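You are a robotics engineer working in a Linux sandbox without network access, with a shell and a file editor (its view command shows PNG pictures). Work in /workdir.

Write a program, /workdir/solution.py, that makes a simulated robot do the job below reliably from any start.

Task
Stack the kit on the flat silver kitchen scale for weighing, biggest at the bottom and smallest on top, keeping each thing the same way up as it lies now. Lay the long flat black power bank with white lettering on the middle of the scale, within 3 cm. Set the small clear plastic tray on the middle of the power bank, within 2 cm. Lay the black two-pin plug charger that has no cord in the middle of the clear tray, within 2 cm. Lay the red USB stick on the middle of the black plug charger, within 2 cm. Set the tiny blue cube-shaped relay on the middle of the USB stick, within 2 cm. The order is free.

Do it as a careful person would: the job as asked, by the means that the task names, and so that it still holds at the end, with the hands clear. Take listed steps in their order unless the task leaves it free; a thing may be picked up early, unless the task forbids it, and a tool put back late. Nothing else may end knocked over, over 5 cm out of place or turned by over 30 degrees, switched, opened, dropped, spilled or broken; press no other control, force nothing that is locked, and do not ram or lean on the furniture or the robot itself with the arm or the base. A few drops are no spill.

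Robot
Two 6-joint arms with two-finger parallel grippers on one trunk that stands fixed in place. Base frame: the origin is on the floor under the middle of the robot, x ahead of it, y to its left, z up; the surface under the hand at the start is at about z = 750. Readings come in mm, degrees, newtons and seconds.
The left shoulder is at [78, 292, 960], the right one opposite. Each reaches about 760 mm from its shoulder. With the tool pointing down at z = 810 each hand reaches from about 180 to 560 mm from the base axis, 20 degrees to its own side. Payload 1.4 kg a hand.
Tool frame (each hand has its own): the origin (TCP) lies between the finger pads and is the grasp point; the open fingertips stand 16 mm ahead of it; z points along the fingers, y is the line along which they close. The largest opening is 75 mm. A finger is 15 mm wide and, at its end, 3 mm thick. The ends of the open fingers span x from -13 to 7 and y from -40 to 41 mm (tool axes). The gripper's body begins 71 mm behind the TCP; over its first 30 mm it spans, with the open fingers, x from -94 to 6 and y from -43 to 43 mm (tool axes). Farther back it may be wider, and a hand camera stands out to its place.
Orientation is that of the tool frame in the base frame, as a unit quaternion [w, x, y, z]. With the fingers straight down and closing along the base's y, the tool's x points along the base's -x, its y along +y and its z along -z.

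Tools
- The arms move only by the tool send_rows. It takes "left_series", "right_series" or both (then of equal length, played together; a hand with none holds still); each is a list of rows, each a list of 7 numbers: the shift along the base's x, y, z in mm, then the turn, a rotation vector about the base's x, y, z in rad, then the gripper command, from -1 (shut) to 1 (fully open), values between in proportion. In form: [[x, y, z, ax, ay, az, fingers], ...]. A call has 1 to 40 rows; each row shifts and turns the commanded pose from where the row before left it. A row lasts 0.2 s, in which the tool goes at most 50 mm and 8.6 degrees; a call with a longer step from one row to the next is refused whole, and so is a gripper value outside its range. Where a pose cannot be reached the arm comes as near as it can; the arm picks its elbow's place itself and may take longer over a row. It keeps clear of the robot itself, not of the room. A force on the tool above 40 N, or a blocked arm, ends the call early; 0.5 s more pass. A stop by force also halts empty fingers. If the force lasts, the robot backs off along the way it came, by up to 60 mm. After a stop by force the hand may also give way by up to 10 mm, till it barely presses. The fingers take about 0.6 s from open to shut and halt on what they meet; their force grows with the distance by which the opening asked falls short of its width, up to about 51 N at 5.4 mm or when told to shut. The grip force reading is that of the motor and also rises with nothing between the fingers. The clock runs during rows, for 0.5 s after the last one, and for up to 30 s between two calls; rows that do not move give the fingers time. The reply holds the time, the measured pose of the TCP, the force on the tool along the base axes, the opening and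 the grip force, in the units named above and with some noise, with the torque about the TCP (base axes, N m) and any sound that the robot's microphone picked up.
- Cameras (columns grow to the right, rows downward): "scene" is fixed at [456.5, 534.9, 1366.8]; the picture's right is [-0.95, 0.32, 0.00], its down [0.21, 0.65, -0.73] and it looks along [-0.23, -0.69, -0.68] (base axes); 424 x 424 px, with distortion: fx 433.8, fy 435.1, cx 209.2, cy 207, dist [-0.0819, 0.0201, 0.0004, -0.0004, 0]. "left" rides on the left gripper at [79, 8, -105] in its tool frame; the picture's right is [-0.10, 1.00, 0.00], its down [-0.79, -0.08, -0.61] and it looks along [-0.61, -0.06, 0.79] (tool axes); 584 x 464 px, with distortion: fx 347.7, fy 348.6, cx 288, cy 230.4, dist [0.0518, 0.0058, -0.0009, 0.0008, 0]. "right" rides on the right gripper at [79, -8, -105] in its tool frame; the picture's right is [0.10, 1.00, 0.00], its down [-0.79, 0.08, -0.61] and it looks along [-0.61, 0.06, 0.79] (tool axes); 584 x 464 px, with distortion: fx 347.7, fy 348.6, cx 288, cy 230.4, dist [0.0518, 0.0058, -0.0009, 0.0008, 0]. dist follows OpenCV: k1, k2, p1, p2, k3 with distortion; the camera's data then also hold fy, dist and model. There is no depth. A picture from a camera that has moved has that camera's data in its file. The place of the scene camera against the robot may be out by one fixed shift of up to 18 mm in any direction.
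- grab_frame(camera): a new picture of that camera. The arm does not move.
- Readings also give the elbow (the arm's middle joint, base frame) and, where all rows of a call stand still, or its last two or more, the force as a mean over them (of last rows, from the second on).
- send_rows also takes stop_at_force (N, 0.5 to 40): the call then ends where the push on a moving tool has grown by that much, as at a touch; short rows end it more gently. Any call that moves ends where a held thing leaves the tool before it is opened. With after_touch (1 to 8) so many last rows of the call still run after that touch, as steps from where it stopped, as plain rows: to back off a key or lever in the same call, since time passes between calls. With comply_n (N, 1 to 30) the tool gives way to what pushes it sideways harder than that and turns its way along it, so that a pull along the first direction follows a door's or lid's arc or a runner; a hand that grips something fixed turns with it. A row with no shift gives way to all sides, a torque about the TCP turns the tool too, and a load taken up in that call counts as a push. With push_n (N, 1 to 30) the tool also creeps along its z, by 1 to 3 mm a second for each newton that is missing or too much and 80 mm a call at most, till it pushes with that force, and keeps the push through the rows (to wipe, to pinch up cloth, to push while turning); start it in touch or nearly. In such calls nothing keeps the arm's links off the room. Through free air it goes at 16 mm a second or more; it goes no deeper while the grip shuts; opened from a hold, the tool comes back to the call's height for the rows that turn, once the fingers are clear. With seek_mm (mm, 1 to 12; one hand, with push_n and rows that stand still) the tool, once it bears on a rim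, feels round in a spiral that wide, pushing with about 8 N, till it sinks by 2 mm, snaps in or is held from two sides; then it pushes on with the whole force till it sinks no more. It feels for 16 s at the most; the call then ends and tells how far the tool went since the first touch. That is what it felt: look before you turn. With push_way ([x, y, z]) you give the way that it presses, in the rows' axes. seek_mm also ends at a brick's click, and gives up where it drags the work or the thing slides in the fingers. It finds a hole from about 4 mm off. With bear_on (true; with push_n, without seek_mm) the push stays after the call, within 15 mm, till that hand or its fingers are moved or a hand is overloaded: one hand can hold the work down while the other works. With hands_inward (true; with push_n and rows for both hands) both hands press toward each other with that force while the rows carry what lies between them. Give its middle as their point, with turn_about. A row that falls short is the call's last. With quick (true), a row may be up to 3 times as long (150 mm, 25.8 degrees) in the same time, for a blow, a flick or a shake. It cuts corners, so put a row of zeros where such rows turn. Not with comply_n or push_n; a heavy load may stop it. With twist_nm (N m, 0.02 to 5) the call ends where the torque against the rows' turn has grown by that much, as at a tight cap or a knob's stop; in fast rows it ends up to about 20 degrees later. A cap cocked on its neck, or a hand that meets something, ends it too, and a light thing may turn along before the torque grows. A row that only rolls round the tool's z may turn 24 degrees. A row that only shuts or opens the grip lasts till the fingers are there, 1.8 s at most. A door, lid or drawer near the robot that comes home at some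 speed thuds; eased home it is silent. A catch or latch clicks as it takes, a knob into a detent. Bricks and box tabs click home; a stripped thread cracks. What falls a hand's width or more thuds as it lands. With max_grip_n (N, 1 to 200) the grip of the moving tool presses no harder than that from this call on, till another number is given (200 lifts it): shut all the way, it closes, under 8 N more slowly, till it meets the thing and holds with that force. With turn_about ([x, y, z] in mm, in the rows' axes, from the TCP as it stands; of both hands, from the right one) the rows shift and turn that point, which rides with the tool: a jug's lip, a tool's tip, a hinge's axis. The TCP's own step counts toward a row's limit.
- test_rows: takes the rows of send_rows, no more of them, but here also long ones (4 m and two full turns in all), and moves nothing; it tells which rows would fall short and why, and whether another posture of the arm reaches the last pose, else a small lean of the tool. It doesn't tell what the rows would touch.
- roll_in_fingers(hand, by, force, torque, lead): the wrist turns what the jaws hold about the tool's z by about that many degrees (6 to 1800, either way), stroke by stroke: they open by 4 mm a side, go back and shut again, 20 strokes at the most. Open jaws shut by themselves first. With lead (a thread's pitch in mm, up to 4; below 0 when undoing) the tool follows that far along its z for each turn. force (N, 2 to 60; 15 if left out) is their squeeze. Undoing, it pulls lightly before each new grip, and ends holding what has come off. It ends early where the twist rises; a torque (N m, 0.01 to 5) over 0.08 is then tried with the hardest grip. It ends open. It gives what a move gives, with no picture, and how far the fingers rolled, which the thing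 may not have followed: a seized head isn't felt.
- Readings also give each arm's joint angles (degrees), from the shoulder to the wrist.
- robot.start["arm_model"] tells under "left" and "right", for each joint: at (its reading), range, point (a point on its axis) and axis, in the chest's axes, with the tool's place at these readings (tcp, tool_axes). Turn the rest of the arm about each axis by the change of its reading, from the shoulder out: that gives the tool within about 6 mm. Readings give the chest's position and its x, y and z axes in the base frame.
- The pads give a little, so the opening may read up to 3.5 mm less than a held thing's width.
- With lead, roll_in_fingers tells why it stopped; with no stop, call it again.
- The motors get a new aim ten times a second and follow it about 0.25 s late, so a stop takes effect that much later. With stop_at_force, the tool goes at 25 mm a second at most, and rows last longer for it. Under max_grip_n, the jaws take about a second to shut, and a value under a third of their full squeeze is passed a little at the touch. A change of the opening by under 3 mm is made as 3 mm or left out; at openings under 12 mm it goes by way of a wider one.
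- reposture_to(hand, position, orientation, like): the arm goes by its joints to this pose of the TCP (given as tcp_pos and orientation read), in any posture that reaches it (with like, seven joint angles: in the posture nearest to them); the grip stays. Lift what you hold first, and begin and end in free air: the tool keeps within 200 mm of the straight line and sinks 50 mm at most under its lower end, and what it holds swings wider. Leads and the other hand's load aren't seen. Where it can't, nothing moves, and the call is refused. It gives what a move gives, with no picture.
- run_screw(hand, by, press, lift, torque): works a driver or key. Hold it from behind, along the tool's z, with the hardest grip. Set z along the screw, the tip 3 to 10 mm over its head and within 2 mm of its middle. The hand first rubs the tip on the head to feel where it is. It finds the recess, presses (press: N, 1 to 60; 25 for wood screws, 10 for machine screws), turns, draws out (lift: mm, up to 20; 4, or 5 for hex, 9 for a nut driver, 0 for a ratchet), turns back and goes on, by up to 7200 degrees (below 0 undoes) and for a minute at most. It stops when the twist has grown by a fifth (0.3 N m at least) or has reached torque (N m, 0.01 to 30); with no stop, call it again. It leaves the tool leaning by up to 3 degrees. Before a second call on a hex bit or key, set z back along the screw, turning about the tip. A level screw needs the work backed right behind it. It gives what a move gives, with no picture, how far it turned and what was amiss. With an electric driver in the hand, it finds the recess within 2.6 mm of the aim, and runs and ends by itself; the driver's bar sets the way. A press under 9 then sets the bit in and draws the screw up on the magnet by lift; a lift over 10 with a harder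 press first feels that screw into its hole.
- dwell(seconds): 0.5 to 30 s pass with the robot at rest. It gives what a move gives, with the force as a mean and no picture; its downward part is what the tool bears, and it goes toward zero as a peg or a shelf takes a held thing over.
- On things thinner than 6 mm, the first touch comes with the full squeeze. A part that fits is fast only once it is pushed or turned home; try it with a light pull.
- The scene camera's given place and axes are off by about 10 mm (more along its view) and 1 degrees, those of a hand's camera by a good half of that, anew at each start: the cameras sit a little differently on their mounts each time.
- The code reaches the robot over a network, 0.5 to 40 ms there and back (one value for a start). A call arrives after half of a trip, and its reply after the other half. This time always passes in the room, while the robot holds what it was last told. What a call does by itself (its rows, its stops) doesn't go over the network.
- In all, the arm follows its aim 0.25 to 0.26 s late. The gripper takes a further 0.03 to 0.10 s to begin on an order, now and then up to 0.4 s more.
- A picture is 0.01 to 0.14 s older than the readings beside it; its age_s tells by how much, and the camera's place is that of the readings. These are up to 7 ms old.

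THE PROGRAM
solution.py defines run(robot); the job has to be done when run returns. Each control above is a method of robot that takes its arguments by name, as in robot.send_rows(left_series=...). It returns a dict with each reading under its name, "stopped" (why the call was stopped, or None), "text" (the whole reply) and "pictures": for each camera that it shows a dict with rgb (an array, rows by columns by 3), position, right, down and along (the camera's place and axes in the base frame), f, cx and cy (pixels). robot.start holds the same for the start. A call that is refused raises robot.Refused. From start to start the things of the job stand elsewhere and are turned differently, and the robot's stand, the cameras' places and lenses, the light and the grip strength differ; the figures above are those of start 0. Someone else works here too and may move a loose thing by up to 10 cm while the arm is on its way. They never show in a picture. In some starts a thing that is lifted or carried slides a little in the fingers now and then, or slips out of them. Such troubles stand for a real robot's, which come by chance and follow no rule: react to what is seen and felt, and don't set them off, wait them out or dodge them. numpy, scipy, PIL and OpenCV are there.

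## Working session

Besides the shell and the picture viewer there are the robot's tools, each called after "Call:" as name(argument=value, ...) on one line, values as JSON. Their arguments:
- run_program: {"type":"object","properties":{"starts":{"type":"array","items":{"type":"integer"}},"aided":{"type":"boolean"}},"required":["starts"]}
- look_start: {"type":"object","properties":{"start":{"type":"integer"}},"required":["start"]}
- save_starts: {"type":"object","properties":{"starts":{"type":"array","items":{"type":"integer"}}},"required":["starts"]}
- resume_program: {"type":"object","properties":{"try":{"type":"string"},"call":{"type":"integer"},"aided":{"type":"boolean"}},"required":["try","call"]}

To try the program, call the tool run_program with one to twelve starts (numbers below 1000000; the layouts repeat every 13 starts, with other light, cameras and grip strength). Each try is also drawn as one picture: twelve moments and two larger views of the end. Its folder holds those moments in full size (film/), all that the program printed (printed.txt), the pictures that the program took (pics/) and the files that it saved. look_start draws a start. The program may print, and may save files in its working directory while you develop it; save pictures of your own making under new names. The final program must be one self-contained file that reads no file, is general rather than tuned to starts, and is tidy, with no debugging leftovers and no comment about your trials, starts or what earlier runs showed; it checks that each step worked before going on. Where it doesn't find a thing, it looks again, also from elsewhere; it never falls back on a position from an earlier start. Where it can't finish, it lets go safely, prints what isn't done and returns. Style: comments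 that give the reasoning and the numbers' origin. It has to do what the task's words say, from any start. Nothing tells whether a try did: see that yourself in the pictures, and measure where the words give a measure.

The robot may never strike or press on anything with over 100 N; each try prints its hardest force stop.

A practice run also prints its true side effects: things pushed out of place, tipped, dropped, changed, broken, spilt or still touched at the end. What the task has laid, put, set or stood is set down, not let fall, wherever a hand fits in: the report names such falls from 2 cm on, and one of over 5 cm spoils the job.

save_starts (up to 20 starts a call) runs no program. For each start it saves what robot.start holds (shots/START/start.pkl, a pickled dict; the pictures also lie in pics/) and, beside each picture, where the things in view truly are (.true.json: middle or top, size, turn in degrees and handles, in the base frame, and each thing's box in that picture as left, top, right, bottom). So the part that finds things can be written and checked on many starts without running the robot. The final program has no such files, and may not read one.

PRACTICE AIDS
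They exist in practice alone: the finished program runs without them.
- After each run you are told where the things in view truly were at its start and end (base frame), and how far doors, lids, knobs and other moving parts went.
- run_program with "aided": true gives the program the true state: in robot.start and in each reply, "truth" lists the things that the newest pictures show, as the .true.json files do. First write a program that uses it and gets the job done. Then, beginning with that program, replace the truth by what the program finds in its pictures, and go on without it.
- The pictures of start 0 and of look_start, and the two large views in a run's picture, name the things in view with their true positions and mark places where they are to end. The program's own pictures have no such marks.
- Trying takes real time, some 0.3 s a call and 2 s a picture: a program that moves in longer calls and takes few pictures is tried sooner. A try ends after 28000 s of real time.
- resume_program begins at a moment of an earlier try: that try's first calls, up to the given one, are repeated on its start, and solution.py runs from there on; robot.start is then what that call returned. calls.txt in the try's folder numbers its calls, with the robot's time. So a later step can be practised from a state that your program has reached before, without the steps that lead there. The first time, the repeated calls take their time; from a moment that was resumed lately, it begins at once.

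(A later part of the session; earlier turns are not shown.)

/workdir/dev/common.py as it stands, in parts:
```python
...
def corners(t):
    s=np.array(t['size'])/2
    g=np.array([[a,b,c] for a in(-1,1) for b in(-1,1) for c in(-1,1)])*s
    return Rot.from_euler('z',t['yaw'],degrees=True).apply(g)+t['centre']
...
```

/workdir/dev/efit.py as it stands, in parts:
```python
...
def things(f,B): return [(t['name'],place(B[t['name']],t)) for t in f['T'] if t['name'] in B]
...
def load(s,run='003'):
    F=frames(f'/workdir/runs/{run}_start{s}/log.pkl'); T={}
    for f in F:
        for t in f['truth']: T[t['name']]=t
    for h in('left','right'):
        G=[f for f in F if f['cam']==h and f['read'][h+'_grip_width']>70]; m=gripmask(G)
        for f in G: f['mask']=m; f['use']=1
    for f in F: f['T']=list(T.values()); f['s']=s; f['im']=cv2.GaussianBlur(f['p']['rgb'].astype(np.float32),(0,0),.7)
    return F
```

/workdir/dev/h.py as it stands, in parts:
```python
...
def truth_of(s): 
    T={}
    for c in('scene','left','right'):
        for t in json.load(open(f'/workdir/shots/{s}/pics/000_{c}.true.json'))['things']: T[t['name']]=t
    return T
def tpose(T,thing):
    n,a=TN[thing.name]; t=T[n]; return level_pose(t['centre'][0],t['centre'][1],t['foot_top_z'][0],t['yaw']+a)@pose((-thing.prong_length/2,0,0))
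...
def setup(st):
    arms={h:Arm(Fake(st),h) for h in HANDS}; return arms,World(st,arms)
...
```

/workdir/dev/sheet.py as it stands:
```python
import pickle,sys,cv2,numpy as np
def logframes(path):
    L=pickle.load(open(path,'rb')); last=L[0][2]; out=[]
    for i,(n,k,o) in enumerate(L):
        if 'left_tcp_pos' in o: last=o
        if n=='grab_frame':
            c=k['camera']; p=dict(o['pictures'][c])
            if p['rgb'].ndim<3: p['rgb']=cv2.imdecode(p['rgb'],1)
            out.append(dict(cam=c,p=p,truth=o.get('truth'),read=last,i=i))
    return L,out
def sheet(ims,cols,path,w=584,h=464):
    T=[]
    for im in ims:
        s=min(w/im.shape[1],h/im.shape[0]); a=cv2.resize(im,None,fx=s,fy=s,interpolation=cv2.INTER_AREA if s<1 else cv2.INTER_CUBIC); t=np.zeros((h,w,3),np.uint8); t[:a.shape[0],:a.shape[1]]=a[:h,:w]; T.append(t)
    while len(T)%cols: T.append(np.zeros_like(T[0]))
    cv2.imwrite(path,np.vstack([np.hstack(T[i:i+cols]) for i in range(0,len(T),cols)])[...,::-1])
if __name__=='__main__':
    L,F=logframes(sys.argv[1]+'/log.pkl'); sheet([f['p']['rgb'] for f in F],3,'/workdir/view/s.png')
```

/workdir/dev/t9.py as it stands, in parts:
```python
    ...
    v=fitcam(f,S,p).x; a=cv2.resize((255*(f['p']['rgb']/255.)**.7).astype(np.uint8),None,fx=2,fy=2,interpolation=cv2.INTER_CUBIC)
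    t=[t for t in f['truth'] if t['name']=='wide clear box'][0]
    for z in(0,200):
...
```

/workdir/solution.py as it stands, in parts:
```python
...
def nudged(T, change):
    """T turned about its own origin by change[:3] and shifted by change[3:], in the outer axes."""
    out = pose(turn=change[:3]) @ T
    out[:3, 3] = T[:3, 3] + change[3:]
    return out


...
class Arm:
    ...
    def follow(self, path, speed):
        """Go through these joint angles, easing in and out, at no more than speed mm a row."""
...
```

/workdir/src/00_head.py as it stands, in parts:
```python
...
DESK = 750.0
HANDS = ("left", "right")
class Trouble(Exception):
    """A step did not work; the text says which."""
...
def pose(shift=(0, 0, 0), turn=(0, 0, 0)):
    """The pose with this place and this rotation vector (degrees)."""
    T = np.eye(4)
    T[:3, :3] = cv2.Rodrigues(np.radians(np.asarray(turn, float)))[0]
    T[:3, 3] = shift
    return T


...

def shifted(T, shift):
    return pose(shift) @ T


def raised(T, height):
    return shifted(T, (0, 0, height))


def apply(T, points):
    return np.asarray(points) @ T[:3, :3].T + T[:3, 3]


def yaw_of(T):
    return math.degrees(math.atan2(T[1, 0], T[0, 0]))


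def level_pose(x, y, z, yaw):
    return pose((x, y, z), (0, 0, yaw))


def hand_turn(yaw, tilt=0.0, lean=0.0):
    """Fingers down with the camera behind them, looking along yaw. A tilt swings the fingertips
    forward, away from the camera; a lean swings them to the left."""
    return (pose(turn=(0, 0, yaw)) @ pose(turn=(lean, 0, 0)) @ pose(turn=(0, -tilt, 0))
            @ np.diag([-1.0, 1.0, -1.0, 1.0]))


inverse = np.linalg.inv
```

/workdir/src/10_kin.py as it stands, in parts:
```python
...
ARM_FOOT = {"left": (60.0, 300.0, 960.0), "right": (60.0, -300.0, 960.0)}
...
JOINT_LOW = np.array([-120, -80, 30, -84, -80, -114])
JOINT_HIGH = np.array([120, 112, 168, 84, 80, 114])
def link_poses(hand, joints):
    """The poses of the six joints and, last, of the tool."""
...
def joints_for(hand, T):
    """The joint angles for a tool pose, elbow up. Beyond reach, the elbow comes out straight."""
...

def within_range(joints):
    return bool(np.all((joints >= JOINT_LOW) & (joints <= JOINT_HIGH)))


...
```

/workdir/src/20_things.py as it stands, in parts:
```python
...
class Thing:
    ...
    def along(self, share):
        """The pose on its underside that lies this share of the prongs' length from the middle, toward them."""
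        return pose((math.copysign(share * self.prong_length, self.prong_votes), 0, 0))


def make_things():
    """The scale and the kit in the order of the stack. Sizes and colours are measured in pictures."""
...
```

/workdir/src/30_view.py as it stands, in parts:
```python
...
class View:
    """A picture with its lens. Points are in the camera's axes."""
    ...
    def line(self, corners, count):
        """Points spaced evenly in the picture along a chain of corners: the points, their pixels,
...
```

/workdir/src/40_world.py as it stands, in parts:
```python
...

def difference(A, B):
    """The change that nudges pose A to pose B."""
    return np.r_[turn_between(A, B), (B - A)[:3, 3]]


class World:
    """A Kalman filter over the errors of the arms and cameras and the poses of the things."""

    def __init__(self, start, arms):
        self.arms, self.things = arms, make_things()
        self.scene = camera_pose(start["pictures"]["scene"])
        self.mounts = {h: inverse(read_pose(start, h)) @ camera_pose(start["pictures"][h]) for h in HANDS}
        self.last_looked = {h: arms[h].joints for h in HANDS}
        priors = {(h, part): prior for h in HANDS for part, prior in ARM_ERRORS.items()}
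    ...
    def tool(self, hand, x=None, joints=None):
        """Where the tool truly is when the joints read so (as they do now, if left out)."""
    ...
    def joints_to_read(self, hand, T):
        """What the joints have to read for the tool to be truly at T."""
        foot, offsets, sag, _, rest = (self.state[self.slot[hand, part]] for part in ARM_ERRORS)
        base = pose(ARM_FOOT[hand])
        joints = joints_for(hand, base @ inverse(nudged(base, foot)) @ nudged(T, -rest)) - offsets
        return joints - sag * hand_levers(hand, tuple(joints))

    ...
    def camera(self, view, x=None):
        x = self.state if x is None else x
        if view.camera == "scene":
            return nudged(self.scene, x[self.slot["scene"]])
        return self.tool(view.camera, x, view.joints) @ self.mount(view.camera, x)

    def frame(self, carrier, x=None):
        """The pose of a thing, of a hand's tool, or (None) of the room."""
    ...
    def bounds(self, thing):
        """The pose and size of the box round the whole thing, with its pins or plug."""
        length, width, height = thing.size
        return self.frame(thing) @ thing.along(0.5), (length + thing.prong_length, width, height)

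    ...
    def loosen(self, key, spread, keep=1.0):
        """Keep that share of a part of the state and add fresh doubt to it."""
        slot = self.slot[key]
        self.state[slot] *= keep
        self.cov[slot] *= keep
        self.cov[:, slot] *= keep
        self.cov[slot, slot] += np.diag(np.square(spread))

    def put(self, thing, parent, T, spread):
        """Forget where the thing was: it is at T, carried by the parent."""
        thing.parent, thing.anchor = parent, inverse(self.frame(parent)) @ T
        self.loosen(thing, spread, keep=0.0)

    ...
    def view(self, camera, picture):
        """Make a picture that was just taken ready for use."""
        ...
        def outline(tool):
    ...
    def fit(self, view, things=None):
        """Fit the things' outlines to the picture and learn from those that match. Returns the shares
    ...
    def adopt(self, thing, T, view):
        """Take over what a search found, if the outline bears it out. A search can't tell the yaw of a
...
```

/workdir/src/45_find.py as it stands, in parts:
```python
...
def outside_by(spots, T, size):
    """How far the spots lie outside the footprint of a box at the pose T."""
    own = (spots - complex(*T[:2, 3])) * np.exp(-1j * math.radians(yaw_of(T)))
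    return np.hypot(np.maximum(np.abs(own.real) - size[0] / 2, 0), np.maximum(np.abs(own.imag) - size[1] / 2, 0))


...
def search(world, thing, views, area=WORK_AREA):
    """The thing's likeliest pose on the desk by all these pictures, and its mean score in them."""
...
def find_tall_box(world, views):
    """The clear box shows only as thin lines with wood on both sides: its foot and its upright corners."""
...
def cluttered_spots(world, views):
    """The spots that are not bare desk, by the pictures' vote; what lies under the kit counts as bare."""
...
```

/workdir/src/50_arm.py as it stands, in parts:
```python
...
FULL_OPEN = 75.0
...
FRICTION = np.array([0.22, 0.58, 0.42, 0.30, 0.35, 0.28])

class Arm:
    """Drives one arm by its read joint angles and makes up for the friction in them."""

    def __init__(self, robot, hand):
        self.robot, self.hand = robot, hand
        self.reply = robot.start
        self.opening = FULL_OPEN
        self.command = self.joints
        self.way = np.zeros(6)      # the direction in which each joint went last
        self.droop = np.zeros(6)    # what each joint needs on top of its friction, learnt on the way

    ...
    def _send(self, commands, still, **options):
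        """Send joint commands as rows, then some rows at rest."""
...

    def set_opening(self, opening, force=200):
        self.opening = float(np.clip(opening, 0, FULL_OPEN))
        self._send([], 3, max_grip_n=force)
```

```bash
cd /workdir && python - <<'EOF'
s=open('/workdir/src/50_arm.py').read()
s=s.replace('''    def set_opening(''','''    def settle(self, goal, tolerance, tries=6):
        """Inch the joints to the goal till the fingertips are within the tolerance. Returns what is left."""
        wanted, stuck = link_poses(self.hand, goal)[-1], np.zeros(6, bool)
        for left in range(tries, -1, -1):
            before = self.joints
            error = np.linalg.norm(difference(link_poses(self.hand, before)[-1], wanted) * (0.7, 0.7, 0.7, 1, 1, 1))
            if error < tolerance or not left:
                return error
            miss = goal - before
            active = np.abs(miss) * MM_PER_DEGREE > 0.4 * tolerance
            turned = np.sign(miss) != self.way
            # A joint that turns back has to cross its slack of twice the friction first. The slack
            # varies, so most of it is crossed at once and the rest in bits.
            slack = FRICTION * np.where(turned, 1.3, 0.3 * stuck)
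            self.way = np.where(active, np.sign(miss), self.way)
            self._send([self.command + active * (miss + slack * self.way)], 1)
            stuck = active & (np.abs(self.joints - before) < 0.3 * np.abs(miss))

    def set_opening(''')
s=s.replace('''

class Arm:''','''MM_PER_DEGREE = np.array([7.5, 8, 6, 4.2, 3, 1])    # how far each joint moves the fingertips, roughly


class Arm:''',1)
open('/workdir/src/50_arm.py','w').write(s)
s=open('/workdir/src/40_world.py').read()
a=s.index('def difference'); b=s.index('class World')
d=s[a:b]; s=s[:a]+s[b:]
open('/workdir/src/40_world.py','w').write(s)
s=open('/workdir/src/00_head.py').read()
s=s.replace('def shifted(',d+'def shifted(')
open('/workdir/src/00_head.py','w').write(s)
EOF
cat > src/60_plan.py <<'EOF'
# ---------------------------------------------------------------- choosing grips and ways

LOOK_HEIGHT = 75.0    # over a grip; from there the hand's camera sees the whole thing and its neighbours


@dataclass(eq=False)
class Grip:
    pose: np.ndarray    # of the tool in the thing's frame
    axis: int           # the thing's axis along which the fingers close
    opening: float      # on the way down
    lean: float
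    cost: float


@functools.lru_cache
def grips(thing):
    """Ways to take a thing, the best first. A tilt keeps the pads flat on its sides, a lean doesn't."""
    found = []
    for yaw, tilt, lean in itertools.product(thing.grip_yaws, (0, 6, 12, 18, 24, 30, -6, -12, -18, -24),
                                             (0, 5, -5, 12, -12, 18, -18, 24, -24, 30, -30)):
        axis = 0 if yaw % 180 else 1
        opening, turn = min(thing.size[axis] + 14, FULL_OPEN), hand_turn(yaw, tilt, lean)
        tips = apply(turn, [(x, y * (opening / 2 + 2), 16) for x in (7.5, -5) for y in (1, -1)])[:, 2]
        if np.ptp(tips) + thing.tip_height < thing.size[2] + 4 + 3 * (lean != 0) and abs(lean) * thing.size[axis] < 480:
            pad = apply(turn, (1, 0, 10))
            found.append(Grip(shifted(turn, (-pad[0], -pad[1], thing.tip_height - tips.min())), axis, opening, lean,
                              abs(tilt - 2) ** 2 / 25 + 2.5 * abs(lean) + 3 * (thing.size[axis] > min(thing.size[:2]))))
    return sorted(found, key=lambda grip: grip.cost)


@functools.lru_cache
def hand_spheres(opening):
    """The gripper as spheres (x, y, z, radius) in tool axes, from the robot's description and pictures."""
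    def chain(corners, radius=0):
        return [(*p, radius) for a, b in zip(corners, corners[1:])
                for p in np.linspace(a, b, int(math.dist(a, b) / max(6, radius)) + 2)]

    spheres = chain([(-44, 0, -90), (-44, 0, -200)], 32) + [(84, 0, -110, 32)]      # motor, camera
    for z in (-52, -90):
        spheres += chain([(10, 45, z), (-100, 45, z), (-100, -45, z), (10, -45, z), (10, 45, z)])
    edges = [(10.3, 22.5, -54), (9.6, 6.7, -14), (8.4, 2.6, 15), (7.5, 0, 16), (-5, 0, 16), (-5, 2.6, 15),
             (-60, 15, -35), (-100, 23, -52), (-60, 0, -50), (-5, 0, 16)]
    for side in (1, -1):
        spheres += chain((np.array(edges) + (0, opening / 2, 0)) * (1, side, 1))
    return np.array(spheres)


def lift_needed(spheres, boxes, beside, above):
    """By how much the spheres have to rise to pass over each box that they come this close beside."""
    spots, lowest, need = spheres[:, :2] @ (1, 1j), spheres[:, 2] - spheres[:, 3], 0.0
    for T, size in boxes:
        near = outside_by(spots, T, size) <= spheres[:, 3] + beside
        if near.any():
            need = max(need, T[2, 3] + size[2] + above - lowest[near].min())
    return need


def rests_on(thing):
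    """The things under it."""
    return [thing.parent, *rests_on(thing.parent)] if isinstance(thing.parent, Thing) else []


class Planner:
    def __init__(self, world):
        self.world = world
        self.tall_box = None
        self.clutter = None     # spots that are not bare desk

    def boxes(self, but=()):
        found = [self.world.bounds(thing) for thing in self.world.known if thing not in but and thing.parent not in HANDS]
        # The box's walls stand a little outside the lines by which it was found.
        return found + ([] if self.tall_box is None else [(self.tall_box, np.add(TALL_BOX, (6, 6, 0)))])

    def spheres(self, hand, T, opening):
        """The hand and the wrist at the tool pose T, in the room."""
        own = hand_spheres(round(opening))
        pitch_joint, lean_joint = link_poses(hand, joints_for(hand, T))[3:5]
        wrist = [(*pitch_joint[:3, 3], 50)] + [(*apply(lean_joint, (x, 0, 0)), 32) for x in (-35, -60, -85)]
        return np.vstack([np.c_[apply(T, own[:, :3]), own[:, 3]], wrist])

    def effort(self, hand, T, opening, boxes):
        """How awkward it is to come down to this tool pose; infinite where the arm can't or would bump."""
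        cost = 0.0
        for height in (0, LOOK_HEIGHT):
            joints = self.world.joints_to_read(hand, raised(T, height))
            room = np.minimum(joints - JOINT_LOW, JOINT_HIGH - joints)
            if room.min() < 0:
                return math.inf
            cost += 0.3 * np.maximum(0, 12 - room).sum()
        spheres = self.spheres(hand, T, opening)
        for margin, penalty in ((3, math.inf), (6, 25), (10, 12), (16, 4)):
            if lift_needed(spheres, boxes, margin, 0.3 * margin) > 0:
                return cost + penalty
        return cost

    def best_way(self, hand, thing, source, targets, boxes, limit=math.inf):
        """The cheapest (cost, grip, target) with which this hand takes the thing from the source to one of
        the targets, or None. boxes holds what is in the way at either end."""
        best = None
        for grip in grips(thing):
            if grip.cost >= limit:
                break
            taking = grip.cost + self.effort(hand, source @ grip.pose, grip.opening, boxes[0])
            for target in targets if taking < limit else ():
                cost = taking + self.effort(hand, target @ grip.pose, grip.opening, boxes[1])
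                if cost < limit:
                    limit, best = cost, (cost, grip, target)
        return best

    def seats(self, thing, support):
        """The poses in which the thing lies on the middle of its support, lengthwise. With pins or a
        plug, the middle is taken between that of the body and that of the whole, where it also balances."""
        deck = self.world.frame(support) @ support.along(1 / 3) @ pose((0, 0, support.deck))
        crosswise = support is self.world.things[0] or thing is self.world.things[-1]
        return [deck @ pose(turn=(0, 0, yaw)) @ thing.along(-1 / 3) for yaw in range(0, 360, 90 if crosswise else 180)]

    def free_places(self, thing, near):
        """Poses on the bare desk with room for the fingers round the thing, the nearest to a point first."""
        length, width = thing.size[0] + 2 * thing.prong_length, thing.size[1]
        grid = np.mgrid[230:680:5, -330:380:5]
        spots = (grid[0] + 1j * grid[1]).ravel()
        taken = np.concatenate([self.clutter, *[spots[outside_by(spots, *box) <= 0] for box in self.boxes([thing])]])
        places = [level_pose(x, y, DESK, yaw) for x in range(330, 600, 20) for y in range(-240, 260, 20)
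                  for yaw in (0, 45, 90, 135)]
        places.sort(key=lambda T: math.dist(T[:2, 3], near))
        return (T for T in places if outside_by(taken, T, (length, width)).min() > 28)

    def plan(self, thing, support):
        """The next move toward the seat: (hand, grip, target, what the target lies on)."""
        source, seats = self.world.frame(thing), self.seats(thing, support)
        start, middle, end = (self.boxes([thing, *under]) for under in (rests_on(thing), [], [support, *rests_on(support)]))
        best, limit = None, math.inf
        for hand in sorted(HANDS, key=lambda hand: math.dist(ARM_FOOT[hand][:2], source[:2, 3])):
            way = self.best_way(hand, thing, source, seats, (start, end), min(limit, 60))
            if way:
                limit, best = way[0], (hand, way[1], way[2], support)
        # Setting it down on the way is worth as much as a tilt of 25 degrees. Both arms reach best near (400, 0).
        for place in itertools.islice(self.free_places(thing, (400, 0)), 24) if limit > 20 else ():
            for first, second in (HANDS, HANDS[::-1]):
                onward = self.best_way(second, thing, place, seats, (middle, end), min(limit - 20, 20))
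                way = onward and self.best_way(first, thing, source, [place, place @ pose(turn=(0, 0, 180))],
                                               (start, middle), limit - 20 - onward[0])
                if way:
                    limit, best = way[0] + onward[0] + 20, (first, way[1], way[2], None)
        if best is None:
            raise Trouble(f"neither arm can take the {thing.name} from where it lies")
        return best

    def route(self, hand, goal):
        """Joint angles along a straight way to the goal that rises over whatever stands in between.
        A load is carried low, so that it doesn't fall far if it slips."""
        world, start, boxes = self.world, self.world.tool(hand), self.boxes()
        load = [apply(inverse(start) @ world.frame(thing), thing.body[::5]) for thing in world.known if thing.parent == hand]
        ends = np.array([joints_for(hand, start), joints_for(hand, goal)])
        length = math.dist(start[:2, 3], goal[:2, 3])
        parts = np.linspace(0, 1, 3 + int(length / 20 + np.abs(ends[1] - ends[0]).max() / 10))
        routes = []
        for first, last in ((0, 1), (0, 0.5), (0.5, 1), (0.3, 0.7)):     # the stretch in which the hand turns
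            poses, lifts = [], []
            for part in parts:
                T = link_poses(hand, ends[0] + (ends[1] - ends[0]) * np.clip((part - first) / (last - first), 0, 1))[-1]
                T[:3, 3] = start[:3, 3] + part * (goal - start)[:3, 3]
                if load:
                    T[2, 3] = max(start[2, 3] - 0.7 * part * length, goal[2, 3] - 0.7 * (1 - part) * length)
                spheres = np.vstack([self.spheres(hand, T, world.arms[hand].width),
                                     *[np.c_[apply(T, points), np.full(len(points), 3)] for points in load]])
                beside = min(22, 2 + 0.4 * length * min(part, 1 - part))
                lifts.append(max(lift_needed(spheres, boxes, beside, 14),
                                 DESK + (24 if load else 65) - (spheres[:, 2] - spheres[:, 3]).min()))
                poses.append(T)
            heights = np.array([T[2, 3] for T in poses]) + lifts
            # Rise a step early and come down a step late, on slopes of 2 in 1 at the most.
            apart = np.maximum(np.abs(parts[:, None] - parts) - parts[1], 0) * length
            heights = np.maximum(heights, (np.where(np.array(lifts) > 0, heights, 0) - 2 * apart).max(1))
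            path = [world.joints_to_read(hand, raised(T, z - T[2, 3])) for T, z in zip(poses, heights)]
            if all(within_range(joints, 3) for joints in path):
                routes.append((heights.mean() + 5 * (first + 1 - last), path))
        if not routes:
            raise Trouble(f"the {hand} arm has no free way")
        return min(routes, key=lambda route: route[0])[1] + [world.joints_to_read(hand, goal)]


EOF
sed -i 's/^def within_range(joints):/def within_range(joints, slack):/; s/joints >= JOINT_LOW) \& (joints <= JOINT_HIGH)/joints >= JOINT_LOW - slack) \& (joints <= JOINT_HIGH + slack)/' src/10_kin.py
cat > /tmp/p.py <<'EOF'
exec(open('/workdir/dev/h.py').read())
for s in map(int,sys.argv[1:]):
    L,F=logframes(f'/workdir/runs/006_start{s}/log.pkl'); arms,W=setup(L[0][2]); T=truth_of(s); V=[]
    for f in F:
        for t in f['truth']: T.setdefault(t['name'],t)
    for th in W.things: W.put(th,None,tpose(T,th),[.05,.05,1,.5,.5,.05])
    for f in F:
        for a in arms.values(): a.reply=f['read']
        v=W.view(f['cam'],f['p']); V.append(v); W.fit(v)
    P=Planner(W); b=T['wide clear box']; P.tall_box=level_pose(*b['centre'][:2],DESK,b['yaw']+90); P.clutter=cluttered_spots(W,V); o=[]; t0=time.time()
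    for sup,th in zip(W.things,W.things[1:]):
        for k in range(3):
            try: h,g,tg,on=P.plan(th,sup)
            except Trouble as e: o.append(str(e)); break
            R=g.pose[:3,:3]; tilt=round(np.degrees(np.arctan2(-R[2,0],-R[2,2])))
            o.append('%s:%s t%d l%d%s'%(th.name[:2],h[0],tilt,g.lean,'' if on else '>(%d,%d,%d)'%(*tg[:2,3],yaw_of(tg))))
            W.put(th,on,tg,[.1]*6)
            if on: break
    print(s,s%13,round(time.time()-t0),' | '.join(o))
EOF
export OMP_NUM_THREADS=1; python /tmp/p.py 15 17 19 20 21 22 > /tmp/o1 2>&1 & python /tmp/p.py 23 24 25 26 29 31; wait; cat /tmp/o1
```

```text
23 10 2 po:r t0 l0 | cl:l t0 l0>(410,20,-45) | cl:r t0 l0 | pl:l t0 l0>(390,0,180) | pl:r t0 l0 | US:r t12 l0 | re:l t0 l0>(410,20,-45) | re:r t0 l0
24 11 3 po:r t12 l0 | cl:l t0 l0>(370,-20,45) | cl:r t0 l0 | pl:r t24 l0 | US:l t0 l0>(410,20,-45) | US:r t0 l0 | re:l t12 l0>(390,0,135) | re:r t0 l0
25 12 1 po:r t0 l0 | cl:r t6 l0 | pl:r t0 l0 | US:r t0 l0 | re:l t6 l0>(410,20,-45) | re:r t0 l0
26 0 2 po:r t0 l0 | cl:l t0 l0>(370,-40,-45) | cl:r t0 l0 | pl:r t6 l0 | US:l t0 l0>(410,20,-45) | US:r t0 l0 | re:l t0 l0>(410,20,-45) | re:r t0 l0
29 3 3 po:r t18 l0 | cl:l t0 l0>(390,0,90) | cl:r t6 l0 | pl:l t0 l0>(390,0,-90) | pl:r t0 l0 | US:l t0 l0>(410,20,-90) | US:r t6 l0 | re:l t0 l0>(390,20,-45) | re:r t0 l0
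31 5 4 po:r t6 l0 | cl:l t-6 l-5>(410,0,-135) | cl:r t0 l0 | pl:l t0 l0>(390,20,-90) | pl:r t0 l0 | US:l t0 l0>(410,20,-90) | US:r t0 l0 | re:l t6 l0>(410,20,135) | re:r t0 l0
15 2 12 po:r t30 l0 | cl:l t0 l0>(410,20,-135) | cl:r t6 l0 | pl:r t12 l0 | US:l t0 l0>(390,40,-45) | US:r t0 l0 | re:l t-6 l30>(390,0,-135) | re:r t0 l0
17 4 13 po:r t0 l0 | cl:l t0 l0>(390,20,-45) | cl:r t0 l0 | pl:r t6 l0 | US:l t-24 l0>(390,-20,45) | US:r t0 l0 | re:l t24 l24>(390,0,90) | re:r t0 l0
19 6 9 po:l t12 l0>(470,-20,0) | po:r t6 l0 | cl:l t0 l0>(450,0,45) | cl:r t6 l0 | pl:r t12 l0 | US:l t-12 l18>(410,0,-90) | US:r t0 l0 | re:l t24 l0>(410,0,0) | re:r t0 l0
20 7 1 po:r t6 l0 | cl:l t0 l0>(390,60,-45) | cl:r t0 l0 | pl:l t0 l0>(370,20,180) | pl:r t0 l0 | US:l t0 l0>(370,40,0) | US:r t0 l0 | re:l t24 l0
21 8 2 po:r t0 l0 | cl:l t0 l0>(370,0,45) | cl:r t0 l0 | pl:r t6 l0 | US:r t24 l0 | re:l t0 l0>(410,20,-45) | re:r t0 l0
22 9 2 po:r t0 l0 | cl:l t6 l0>(390,-20,0) | cl:r t0 l0 | pl:r t6 l0 | US:l t0 l0>(410,-20,-135) | US:r t0 l0 | re:l t0 l0>(390,20,-90) | re:r t0 l0
```

```bash
cd /workdir && cat > src/70_job.py <<'EOF'
# ---------------------------------------------------------------- the job

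# Hand poses as (x, y, z, yaw, tilt). Parked, the arms leave the scene camera's view free. The survey
# passes over the tall box and turns the wrists both ways, which shows their errors.
PARK = {"left": (210, 360, 1030, 0, 10), "right": (210, -400, 1030, 0, 10)}
SURVEY = {"left": [(340, 190, 1005, -15, 0), (380, 190, 1005, -70, 10), (370, 130, 1005, 55, 10), (305, 360, 1005, 15, 0)],
          "right": [(350, -130, 990, 20, 5), (390, -150, 990, 80, 10), (370, -100, 990, -55, 10), (320, -330, 990, 0, 0)]}
FOUND = 0.22    # a search's score from which its find is tried; true finds score 0.25 to 0.9


def hand_pose(x, y, z, yaw, tilt):
    return shifted(hand_turn(yaw, tilt), (x, y, z))


class Job:
    def __init__(self, robot):
        self.robot = robot
        self.arms = {hand: Arm(robot, hand) for hand in HANDS}
        self.world = World(robot.start, self.arms)
        self.planner = Planner(self.world)
        self.things = self.world.things
        self.working = None    # the hand that isn't parked

    # -- looking

    def picture(self, camera):
        return self.world.view(camera, self.robot.grab_frame(camera=camera)["pictures"][camera])

    def find(self, thing, views, area=WORK_AREA):
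        T, score, view = search(self.world, thing, views, area)
        return score > FOUND and self.world.adopt(thing, T, view)

    def look(self, hand):
        """Take a picture, learn from it, and follow up things that have been moved. Returns those seen."""
        world, view = self.world, self.picture(hand)
        report = world.fit(view)
        seen = {thing for thing, (_, matched) in report.items() if matched >= MATCH}
        for thing, (shown, _) in report.items():
            if thing.parent is None and shown > 0.5 and thing not in seen:
                middle = world.frame(thing)[:2, 3]
                if self.find(thing, [view], (middle - 130, middle + 130)):
                    seen.add(thing)
        return seen

    def survey(self):
        """Find the things, and with them the errors of the cameras and the arms."""
        world = self.world
        for hand in HANDS:
            world.view(hand, self.robot.start["pictures"][hand])
            x, y, z = world.tool(hand)[:3, 3]
            if z < 1000:
                self.sweep(hand, (x, y, 1005, 0, 15))
            self.sweep(hand, PARK[hand])
        views = [self.picture("scene")]
        for thing in self.things:
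            self.find(thing, views)
        for hand in HANDS:
            for station in SURVEY[hand]:
                self.sweep(hand, station)
                views.append(self.picture(hand))
                world.fit(views[-1])
            self.sweep(hand, PARK[hand])
        for thing in self.things:
            T, score, view = search(world, thing, views)
            if score > FOUND and (thing.anchor is None or thing.size[0] < 1.25 * thing.size[1]
                                  or math.dist(T[:2, 3], world.frame(thing)[:2, 3]) > 10):
                world.adopt(thing, T, view)
        self.planner.tall_box, _ = find_tall_box(world, views[:5])
        self.planner.clutter = cluttered_spots(world, views)

    # -- moving

    def sweep(self, hand, station):
        """Go by the joints to a pose high over the desk."""
        arm = self.arms[hand]
        arm.follow(np.linspace(arm.joints, joints_for(hand, hand_pose(*station)), 10)[1:], 32)

    def travel(self, hand, goal, speed=30):
        if self.working not in (None, hand):
            self.park()
        self.working = hand
        self.arms[hand].follow(self.planner.route(hand, goal), speed)

    def park(self):
        if self.working:
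            self.travel(self.working, hand_pose(*PARK[self.working]))
            self.working = None

    def glide(self, hand, goal, tolerance=None):
        """A short, slow and straight move, ending within the tolerance if one is given."""
        start = self.world.tool(hand)
        path = [self.world.joints_to_read(hand, nudged(start, difference(start, goal) * part))
                for part in np.linspace(0, 1, 5)[1:]]
        self.arms[hand].follow(path, 9)
        if tolerance:
            self.arms[hand].settle(path[-1], tolerance)

    # -- taking and setting down

    def pick(self, hand, thing, grip):
        """Take the thing. Returns False, with the hand clear, if it has been moved since the grip was chosen."""
        world, arm, planned = self.world, self.arms[hand], self.world.frame(thing)

        def aim(height):
            return raised(world.frame(thing) @ grip.pose, height)

        def still_there():
            if thing not in self.look(hand):
                raise Trouble(f"the {thing.name} is not where it was")
            return np.abs(difference(planned, world.frame(thing))).max() < 12

        self.travel(hand, aim(LOOK_HEIGHT))
        if not still_there():
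            return False
        arm.set_opening(grip.opening)
        for height, tolerance in ((thing.size[2] - thing.tip_height + 8, 1.2), (2, 1.2)):
            self.glide(hand, aim(height), tolerance)
            if not still_there():
                self.glide(hand, raised(world.tool(hand), LOOK_HEIGHT - height))
                return False
        arm.settle(world.joints_to_read(hand, aim(0)), 0.7)
        arm.set_opening(0, thing.force)
        if not -4.5 < arm.width - thing.size[grip.axis] < 3 + 0.3 * abs(grip.lean):
            raise Trouble(f"the fingers closed to {arm.width:.0f} mm on the {thing.name}")
        # The pads centre the thing and square it up; only along them does it stay where it was.
        held, found = inverse(grip.pose), inverse(world.tool(hand)) @ world.frame(thing)
        held[[0, 2], 3] = found[[0, 2], 3]
        spread = np.array([0.5, 0.5, 0.7, 1, 1, 1])
        spread[[grip.axis, 1 - grip.axis]] = 2, 0.5 + 0.5 * abs(grip.lean)
        world.put(thing, hand, world.tool(hand) @ held, spread)
        self.glide(hand, raised(world.tool(hand), 24))
        self.check_hold(hand, thing, grip)
        return True

    def check_hold(self, hand, thing, grip):
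        """See how the thing sits in the fingers now. It can slide along the pads and turn between them."""
        if self.arms[hand].width < thing.size[grip.axis] - 5:
            raise Trouble(f"the {thing.name} has slipped out")
        spread = np.array([0, 0, 0, 0.0, 0.0, 1])
        spread[[grip.axis, 4 - grip.axis]] = 1, 1
        self.world.loosen(thing, spread)
        return self.look(hand)

    def place(self, hand, thing, grip, target, support):
        world, arm = self.world, self.arms[hand]
        on_support = inverse(world.frame(support)) @ target

        def aim(height):
            return raised(world.frame(support) @ on_support, height) @ inverse(world.frame(thing)) @ world.tool(hand)

        rim = support.size[2] - support.deck if support else 0
        self.travel(hand, aim(rim + 22), 22)
        self.check_hold(hand, thing, grip)
        self.glide(hand, aim(rim + 7), 1.2)
        self.check_hold(hand, thing, grip)
        self.glide(hand, aim(2), 0.8)
        arm.settle(world.joints_to_read(hand, aim(-0.7)), 0.8, tries=3)
        released = world.frame(thing)
        arm.set_opening(min(arm.width + 11, FULL_OPEN))
        world.put(thing, support, level_pose(*released[:2, 3], target[2, 3], yaw_of(released)), (0.3, 0.3, 2, 1.5, 1.5, 0.4))
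        self.glide(hand, raised(world.tool(hand), LOOK_HEIGHT))
        arm.set_opening(FULL_OPEN)
        self.look(hand)

    def bring(self, thing, support):
        """One move of the thing toward its seat."""
        hand, grip, target, under = self.planner.plan(thing, support)
        if self.pick(hand, thing, grip):
            self.place(hand, thing, grip, target, under)

    def run(self):
        self.survey()
        for support, thing in zip(self.things, self.things[1:]):
            for _ in range(5):
                if thing.parent is not support:
                    self.bring(thing, support)
        self.park()


def run(robot):
    Job(robot).run()
EOF
cat > dev/logwrap.py <<'EOF'


# ---- development only
import pickle as _pickle, time as _time, traceback as _tb, copy as _copy
_run = run; _NOTES = []; _TRUTH = {}
_TN = {'kitchen scale': ('kitchen scale', 90), 'power bank': ('power bank', 90), 'clear tray': ('small clear tray', 0), 'plug charger': ('plug charger', 0), 'USB stick': ('usb stick', 0), 'relay': ('relay', 0)}
class _Log:
    def __init__(s, r):
        s._r = r; s.start = r.start; s.Refused = r.Refused; s.log = [('start', {}, r.start)]
    def __getattr__(s, n):
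        def f(**k):
            o = getattr(s._r, n)(**k)
            c = dict(o)
            for t in o.get('truth') or []: _TRUTH[t['name']] = t
            if 'truth' in c: c['truth'] = [t for t in c['truth'] if 'size' in t]
            if n == 'grab_frame':
                c['pictures'] = {a: {**p, 'rgb': cv2.imencode('.png', p['rgb'])[1]} for a, p in o['pictures'].items()}
            s.log.append((n, k, c)); return o
        return f
def _note(kind, **k): _NOTES.append(dict(kind=kind, call=len(_LOG.log) - 1, **k))
def _wrap(cls, name, after):
    old = getattr(cls, name)
    def new(self, *a, **k):
        n0 = len(_LOG.log)
        try: r = old(self, *a, **k)
        except Trouble as e: _note('trouble', where=name, text=str(e)); raise
        after(self, r, len(_LOG.log) - n0, *a, **k); return r
    setattr(cls, name, new)
def _snap(W):
    return dict(state=W.state.copy(), cov=W.cov.astype(np.float32), things=[(t.parent.name if isinstance(t.parent, Thing) else t.parent, t.anchor, t.prong_votes) for t in W.things],
                frames={t.name: W.frame(t) for t in W.known}, tools={h: W.tool(h) for h in HANDS})
_fit0 = World.fit
def _fit(W, view, things=None):
    before = _snap(W); r = _fit0(W, view, things)
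    _note('fit', cam=view.camera, report={t.name: v for t, v in r.items()}, before=before, after=_snap(W), camera=W.camera(view), truth={n: _TRUTH.get(v[0]) for n, v in _TN.items()}); return r
World.fit = _fit
_wrap(Arm, 'settle', lambda s, r, n, goal, tol, **k: _note('settle', hand=s.hand, left=r, n=n, tol=tol, miss=difference(link_poses(s.hand, goal)[-1], link_poses(s.hand, s.joints)[-1]), force=s.reply[s.hand + '_force']))
_wrap(Arm, 'set_opening', lambda s, r, n, *a, **k: _note('open', hand=s.hand, asked=a[0], width=s.width, force=s.reply[s.hand + '_finger_force']))
_wrap(World, 'adopt', lambda s, r, n, thing, T, view: _note('adopt', thing=thing.name, ok=r, at=T[:2, 3]))
def _planned(s, r, n, thing, *a):
    R = r[1].pose
    _note('plan', thing=thing.name, hand=r[0], tilt=round(math.degrees(math.atan2(-R[2, 0], -R[2, 2]))), lean=r[1].lean, target=r[2], on=r[3] and r[3].name, box=s.tall_box)
_wrap(Planner, 'plan', _planned)
for _n in ('pick', 'place'): _wrap(Job, _n, lambda s, r, n, *a, _n=_n: _note(_n, result=r))
def run(robot):
    global _LOG
    _LOG = L = _Log(robot); t = _time.process_time()
    try: _run(L)
    except Exception: print(_tb.format_exc()[-600:])
    finally:
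        _note('end', cpu=_time.process_time() - t)
        _pickle.dump(L.log, open('log.pkl', 'wb'))
        _pickle.dump(_NOTES, open('notes.pkl', 'wb'))
EOF
cat > build.sh <<'EOF'
#!/bin/sh
cd /workdir; cat src/[0-9]*.py > solution.py; [ "$1" = final ] || cat dev/logwrap.py >> solution.py; python -c "import solution" && wc -l solution.py
EOF
chmod +x build.sh; ./build.sh
cat > dev/rep.py <<'EOF'
exec(open('/workdir/dev/h.py').read())
def load(run):
    d=glob.glob(f'/workdir/runs/{run}')[-1]; return d,pickle.load(open(d+'/notes.pkl','rb'))
def report(run,first=0,last=10**9):
    d,N=load(run); line=''
    for n in N:
        if not first<=n['call']<=last: continue
        k=n['kind']
        if k=='plan': print(line); line='%d PLAN %s %s t%d l%d ->%s(%d,%d) '%(n['call'],n['thing'][:2],n['hand'][0],n['tilt'],n['lean'],(n['on'] or '')[:2],*n['target'][:2,3])
        elif k=='fit': line+='[%d '%n['call']+' '.join('%s%d/%d'%(t[:2],min(9,b*10),min(9,a*10)) for t,(a,b) in n['report'].items() if a>.25 and (b<.7 or line[line.find('PLAN')+5:][:2]==t[:2]))+'] '
        elif k=='settle': line+='s%d:%.1f '%(n['n'],n['left'])
        elif k=='open': line+='w%.1f '%n['width']
        elif k=='adopt': line+='adopt-%s%s '%(n['thing'][:2],'' if n['ok'] else '-NO')
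        elif k=='trouble': line+='TROUBLE(%d %s) '%(n['call'],n['text'])
        elif k=='pick': line+='|| '
        elif k=='end': line+='END %d cpu%d'%(n['call'],n['cpu'])
    print(line)
def pics(run,calls,cols=3,w=584,crop=None,over=True):
    d,N=load(run); L,F=logframes(d+'/log.pkl'); F={f['i']:f for f in F}; ims=[]; things={t.name:t for t in make_things()}
    for c in calls:
        f=F[c]; v=View(f['cam'],f['p'],None); rgb=f['p']['rgb']; im=(255*np.clip(rgb/np.percentile(rgb,99),0,1)**.7).astype(np.uint8); x0,y0,x1,y1=crop or (0,0,*rgb.shape[1::-1]); s=w/(x1-x0)
        im=cv2.resize(im[y0:y1,x0:x1],None,fx=s,fy=s,interpolation=cv2.INTER_CUBIC)
        for n in [n for n in N if n['kind']=='fit' and n['call']==c][-1:] if over else []:
            for t,P in n['after']['frames'].items():
                B=apply(inverse(n['camera'])@P,things[t].body)
                if B[:,2].min()>20:
                    for u in v.outline(B,40)[1]:
                        if abs(u).max()<2000: cv2.circle(im,(int((u[0]+.5-x0)*s),int((u[1]+.5-y0)*s)),1,(0,255,0) if n['report'].get(t,(0,0))[1]>=.5 else (255,0,255),-1)
        cv2.putText(im,str(c),(4,16),0,.55,(255,255,0),1); ims.append(im)
    sheet(ims,cols,'/workdir/view/s.png',w,max(i.shape[0] for i in ims))
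if __name__=='__main__':
    a=sys.argv[1:]
    if a[0]=='p': pics(a[1],eval(a[2]),**eval('dict(%s)'%(a[3] if len(a)>3 else '')))
    else:
        for r in a[0].split(','): print('==',r,end=''); report(r,*map(int,a[1:]))
EOF
```

```text
1284 solution.py
```

Call:
run_program(starts=[21,25,26], aided=true)

```text
start 21: the program ran to its end; ended at 133 s after 71 calls; force stops 0; side effects: none; picture: runs/007_start21/film.png
truly, at the start (base frame, mm): power bank middle [380.0, -40.0, 758.0], turned -90.0 degrees; kitchen scale middle [380.0, -220.0, 759.0], turned -90.0 degrees; small clear tray middle [440.0, 100.0, 762.0], turned -90.0 degrees; plug charger middle [320.0, 80.0, 762.0], turned -90.0 degrees; usb stick middle [300.0, 190.0, 754.0], turned -90.0 degrees; relay middle [410.0, 210.0, 758.0], turned -90.0 degrees; kitchen scale tare button middle [294.0, -275.0, 769.0], slid to -0.0 (shut 0.0, open 2.0); wide clear box lid middle [375.0, 481.0, 928.0], turned -89.0 degrees; keypad double zero key middle [544.0, 252.0, 770.0], slid to -0.0 (shut 0.0, open 3.0); wide clear box middle [375.0, 481.0, 850.0], turned -89.0 degrees; keypad dot key middle [544.0, 271.0, 770.0], slid to -0.0 (shut 0.0, open 3.0); pliers middle [550.0, 125.0, 758.0], turned -76.0 degrees; keypad zero key middle [544.0, 300.0, 770.0], slid to -0.0 (shut 0.0, open 3.0); keypad ok key middle [563.0, 253.0, 770.0], slid to -0.0 (shut 0.0, open 3.0); keypad three key middle [563.0, 272.0, 770.0], slid to -0.0 (shut 0.0, open 3.0); keypad two key middle [563.0, 291.0, 770.0], slid to -0.0 (shut 0.0, open 3.0)
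truly, at the end (base frame, mm): power bank middle [379.0, -221.0, 776.0], turned 180.0 degrees; kitchen scale middle [380.0, -220.0, 759.0], turned -90.0 degrees; small clear tray middle [383.0, 90.0, 762.0], turned -93.0 degrees; plug charger middle [320.0, 80.0, 762.0], turned -90.0 degrees; usb stick middle [300.0, 190.0, 754.0], turned -90.0 degrees; relay middle [410.0, 210.0, 758.0], turned -90.0 degrees; pliers middle [550.0, 125.0, 758.0], turned -76.0 degrees; rechargeable cell middle [587.0, -1.0, 761.0], turned -97.0 degrees; keypad double zero key middle [544.0, 252.0, 770.0], slid to -0.0 (shut 0.0, open 3.0); rechargeable cell middle [575.0, -24.0, 761.0], turned -104.0 degrees; keypad dot key middle [544.0, 271.0, 770.0], slid to -0.0 (shut 0.0, open 3.0); cell tray middle [576.0, -39.0, 755.0], turned -101.0 degrees; rechargeable cell middle [574.0, -53.0, 761.0], turned -100.0 degrees; mug middle [660.0, 100.0, 797.0], turned -50.0 degrees; rechargeable cell middle [567.0, -77.0, 761.0], turned -106.0 degrees; keypad zero key middle [544.0, 300.0, 770.0], slid to -0.0 (shut 0.0, open 3.0)
truly, parts that move: kitchen scale tare button slides from 0 (shut) to 2 (open) mm: -0 at the start, -0 to -0 on the way, -0 at the end; keypad double zero key slides from 0 (shut) to 3 (open) mm: -0 at the start, -0 to -0 on the way, -0 at the end; keypad dot key slides from 0 (shut) to 3 (open) mm: -0 at the start, -0 to -0 on the way, -0 at the end; keypad zero key slides from 0 (shut) to 3 (open) mm: -0 at the start, -0 to -0 on the way, -0 at the end; keypad ok key slides from 0 (shut) to 3 (open) mm: -0 at the start, -0 to -0 on the way, -0 at the end; keypad three key slides from 0 (shut) to 3 (open) mm: -0 at the start, -0 to -0 on the way, -0 at the end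; keypad two key slides from 0 (shut) to 3 (open) mm: -0 at the start, -0 to -0 on the way, -0 at the end; charger switch turns from 0 (shut) to 40 (open) degrees: -0 at the start, -0 to -0 on the way, -0 at the end
n()
    ~~~~~~~~~~~~~~^^
  File "solution.py", line 1226, in run
    self.bring(thing, support)
    ~~~~~~~~~~^^^^^^^^^^^^^^^^
  File "solution.py", line 1218, in bring
    if self.pick(hand, thing, grip):
       ~~~~~~~~~^^^^^^^^^^^^^^^^^^^
  File "solution.py", line 1256, in new
    try: r = old(self, *a, **k)
             ~~~^^^^^^^^^^^^^^^
  File "solution.py", line 1168, in pick
    if not still_there():
           ~~~~~~~~~~~^^
  File "solution.py", line 1159, in still_there
    raise Trouble(f"the {thing.name} is not where it was")
<run_path>.Trouble: the clear tray is not where it was

start 25: the program ran to its end; ended at 204 s after 126 calls; force stops 0; side effects: charger is still touched; picture: runs/007_start25/film.png
truly, at the start (base frame, mm): power bank middle [411.0, -225.0, 758.0], turned -90.0 degrees; kitchen scale middle [406.0, -465.0, 759.0], turned 8.0 degrees; small clear tray middle [428.0, 8.0, 762.0], turned -90.0 degrees; plug charger middle [299.0, -115.0, 762.0], turned -90.0 degrees; usb stick middle [324.0, -39.0, 754.0], turned -90.0 degrees; relay middle [470.0, 166.0, 758.0], turned -6.0 degrees; test button middle [627.0, -289.0, 769.0], slid to -0.0 (shut 0.0, open 3.0); cell tester middle [632.0, -268.0, 764.0], turned -81.0 degrees; rechargeable cell middle [617.0, -177.0, 761.0], turned -106.0 degrees; cell charger middle [625.0, -385.0, 764.0], turned -95.0 degrees; rechargeable cell middle [624.0, -153.0, 761.0], turned -100.0 degrees; cell tray middle [626.0, -139.0, 755.0], turned -101.0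 degrees; rechargeable cell middle [625.0, -124.0, 761.0], turned -104.0 degrees; kitchen scale tare button middle [472.0, -543.0, 769.0], slid to -0.0 (shut 0.0, open 2.0); rechargeable cell middle [637.0, -101.0, 761.0], turned -97.0 degrees; wide clear box lid middle [425.0, 381.0, 928.0], turned -89.0 degrees
truly, at the end (base frame, mm): power bank middle [406.0, -469.0, 776.0], turned -172.0 degrees; kitchen scale middle [406.0, -465.0, 759.0], turned 8.0 degrees; small clear tray middle [408.0, -474.0, 796.0], turned 97.0 degrees; plug charger middle [412.0, -490.0, 805.0], turned -85.0 degrees; usb stick middle [324.0, -39.0, 754.0], turned -90.0 degrees; relay middle [470.0, 166.0, 758.0], turned -6.0 degrees; kitchen scale tare button middle [472.0, -543.0, 769.0], slid to -0.0 (shut 0.0, open 2.0); wide clear box lid middle [425.0, 381.0, 928.0], turned -89.0 degrees; steel dish middle [632.0, -520.0, 766.0], turned -90.0 degrees; cell charger middle [625.0, -385.0, 764.0], turned -95.0 degrees; circuit board middle [605.0, -645.0, 762.0], turned -86.0 degrees; long light string middle [461.0, 529.0, 964.0]; cell tester middle [632.0, -268.0, 764.0], turned -81.0 degrees; wide clear box middle [425.0, 381.0, 850.0], turned -89.0 degrees; short light string middle [383.0, 619.0, 964.0]; narrow clear box lid middle [420.0, 609.0, 928.0], turned -89.0 degrees
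truly, parts that move: test button slides from 0 (shut) to 3 (open) mm: -0 at the start, -0 to -0 on the way, -0 at the end; kitchen scale tare button slides from 0 (shut) to 2 (open) mm: -0 at the start, -0 to -0 on the way, -0 at the end; keypad zero key slides from 0 (shut) to 3 (open) mm: -0 at the start, -0 to -0 on the way, -0 at the end; keypad dot key slides from 0 (shut) to 3 (open) mm: -0 at the start, -0 to -0 on the way, -0 at the end; keypad double zero key slides from 0 (shut) to 3 (open) mm: -0 at the start, -0 to -0 on the way, -0 at the end; keypad two key slides from 0 (shut) to 3 (open) mm: -0 at the start, -0 to -0 on the way, -0 at the end; keypad three key slides from 0 (shut) to 3 (open) mm: -0 at the start, -0 to -0 on the way, -0 at the end; keypad ok key slides from 0 (shut) to 3 (open) mm: -0 at the start, -0 to -0 on the way, -0 at the end
mmands, 1)
    ~~~~~~~~~~^^^^^^^^^^^^^
  File "solution.py", line 813, in _send
    self.reply = self.robot.send_rows(**{self.hand + "_series": rows[first:first + 40]}, **options)
                 ~~~~~~~~~~~~~~~~~~~~^^^^^^^^^^^^^^^^^^^^^^^^^^^^^^^^^^^^^^^^^^^^^^^^^^^^^^^^^^^^^^
  File "solution.py", line 1243, in f
    o = getattr(s._r, n)(**k)
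           ~~~~~~~~~~~~^^
Refused: row 1 steps farther than a row can; nothing moved

start 26: the program ran to its end; ended at 219 s after 139 calls; force stops 0; side effects: none; picture: runs/007_start26/film.png
truly, at the start (base frame, mm): power bank middle [430.0, -40.0, 758.0], turned -90.0 degrees; kitchen scale middle [430.0, -220.0, 759.0], turned -90.0 degrees; small clear tray middle [490.0, 100.0, 762.0], turned -90.0 degrees; plug charger middle [370.0, 80.0, 762.0], turned -90.0 degrees; usb stick middle [350.0, 190.0, 754.0], turned -90.0 degrees; relay middle [460.0, 210.0, 758.0], turned -90.0 degrees; kitchen scale tare button middle [344.0, -275.0, 769.0], slid to -0.0 (shut 0.0, open 2.0); circuit board middle [605.0, -545.0, 762.0], turned -86.0 degrees; steel dish middle [632.0, -420.0, 766.0], turned -90.0 degrees; wide clear box lid middle [425.0, 481.0, 928.0], turned -89.0 degrees; cell charger middle [625.0, -285.0, 764.0], turned -95.0 degrees; charger switch middle [660.0, -322.0, 774.0], turned to -0.0 degrees (shut 0.0, open 40.0); wide clear box middle [425.0, 481.0, 850.0], turned -89.0 degrees; circuit board middle [715.0, -525.0, 762.0], turned -103.0 degrees; keypad double zero key middle [594.0, 252.0, 770.0], slid to -0.0 (shut 0.0, open 3.0); pliers middle [600.0, 125.0, 758.0], turned -76.0 degrees
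truly, at the end (base frame, mm): power bank middle [431.0, -223.0, 776.0], turned -180.0 degrees; kitchen scale middle [430.0, -220.0, 759.0], turned -90.0 degrees; small clear tray middle [392.0, -85.0, 762.0], turned -125.0 degrees; plug charger middle [370.0, 80.0, 762.0], turned -90.0 degrees; usb stick middle [350.0, 190.0, 754.0], turned -90.0 degrees; relay middle [460.0, 210.0, 758.0], turned -90.0 degrees; rechargeable cell middle [617.0, -77.0, 761.0], turned -106.0 degrees; test button middle [627.0, -189.0, 769.0], slid to -0.0 (shut 0.0, open 3.0); cell tester middle [632.0, -168.0, 764.0], turned -81.0 degrees; rechargeable cell middle [624.0, -53.0, 761.0], turned -100.0 degrees; wide clear box lid middle [425.0, 481.0, 928.0], turned -89.0 degrees; cell tray middle [626.0, -39.0, 755.0], turned -101.0 degrees; rechargeable cell middle [625.0, -24.0, 761.0], turned -104.0 degrees; rechargeable cell middle [637.0, -1.0, 761.0], turned -97.0 degrees; cell charger middle [625.0, -285.0, 764.0], turned -95.0 degrees; wide clear box middle [425.0, 481.0, 850.0], turned -89.0 degrees
truly, parts that move: kitchen scale tare button slides from 0 (shut) to 2 (open) mm: -0 at the start, -0 to -0 on the way, -0 at the end; charger switch turns from 0 (shut) to 40 (open) degrees: -0 at the start, -0 to -0 on the way, -0 at the end; keypad double zero key slides from 0 (shut) to 3 (open) mm: -0 at the start, -0 to -0 on the way, -0 at the end; test button slides from 0 (shut) to 3 (open) mm: -0 at the start, -0 to -0 on the way, -0 at the end; keypad dot key slides from 0 (shut) to 3 (open) mm: -0 at the start, -0 to -0 on the way, -0 at the end; keypad zero key slides from 0 (shut) to 3 (open) mm: -0 at the start, -0 to -0 on the way, -0 at the end; keypad ok key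 slides from 0 (shut) to 3 (open) mm: -0 at the start, -0 to -0 on the way, -0 at the end; keypad three key slides from 0 (shut) to 3 (open) mm: -0 at the start, -0 to -0 on the way, -0 at the end
    self.travel(hand, aim(rim + 22), 22)
    ~~~~~~~~~~~^^^^^^^^^^^^^^^^^^^^^^^^^
  File "solution.py", line 1132, in travel
    self.arms[hand].follow(self.planner.route(hand, goal), speed)
    ~~~~~~~~~~~~~~~~~~~~~~^^^^^^^^^^^^^^^^^^^^^^^^^^^^^^^^^^^^^^^
  File "solution.py", line 842, in follow
    self._send(commands, 1)
    ~~~~~~~~~~^^^^^^^^^^^^^
  File "solution.py", line 817, in _send
    raise Trouble(f"the {self.hand} arm stopped: {why}")
<run_path>.Trouble: the right arm stopped: stopped in row 8 (right hand): the held thing left the tool; the commanded pose is now the measured one
```

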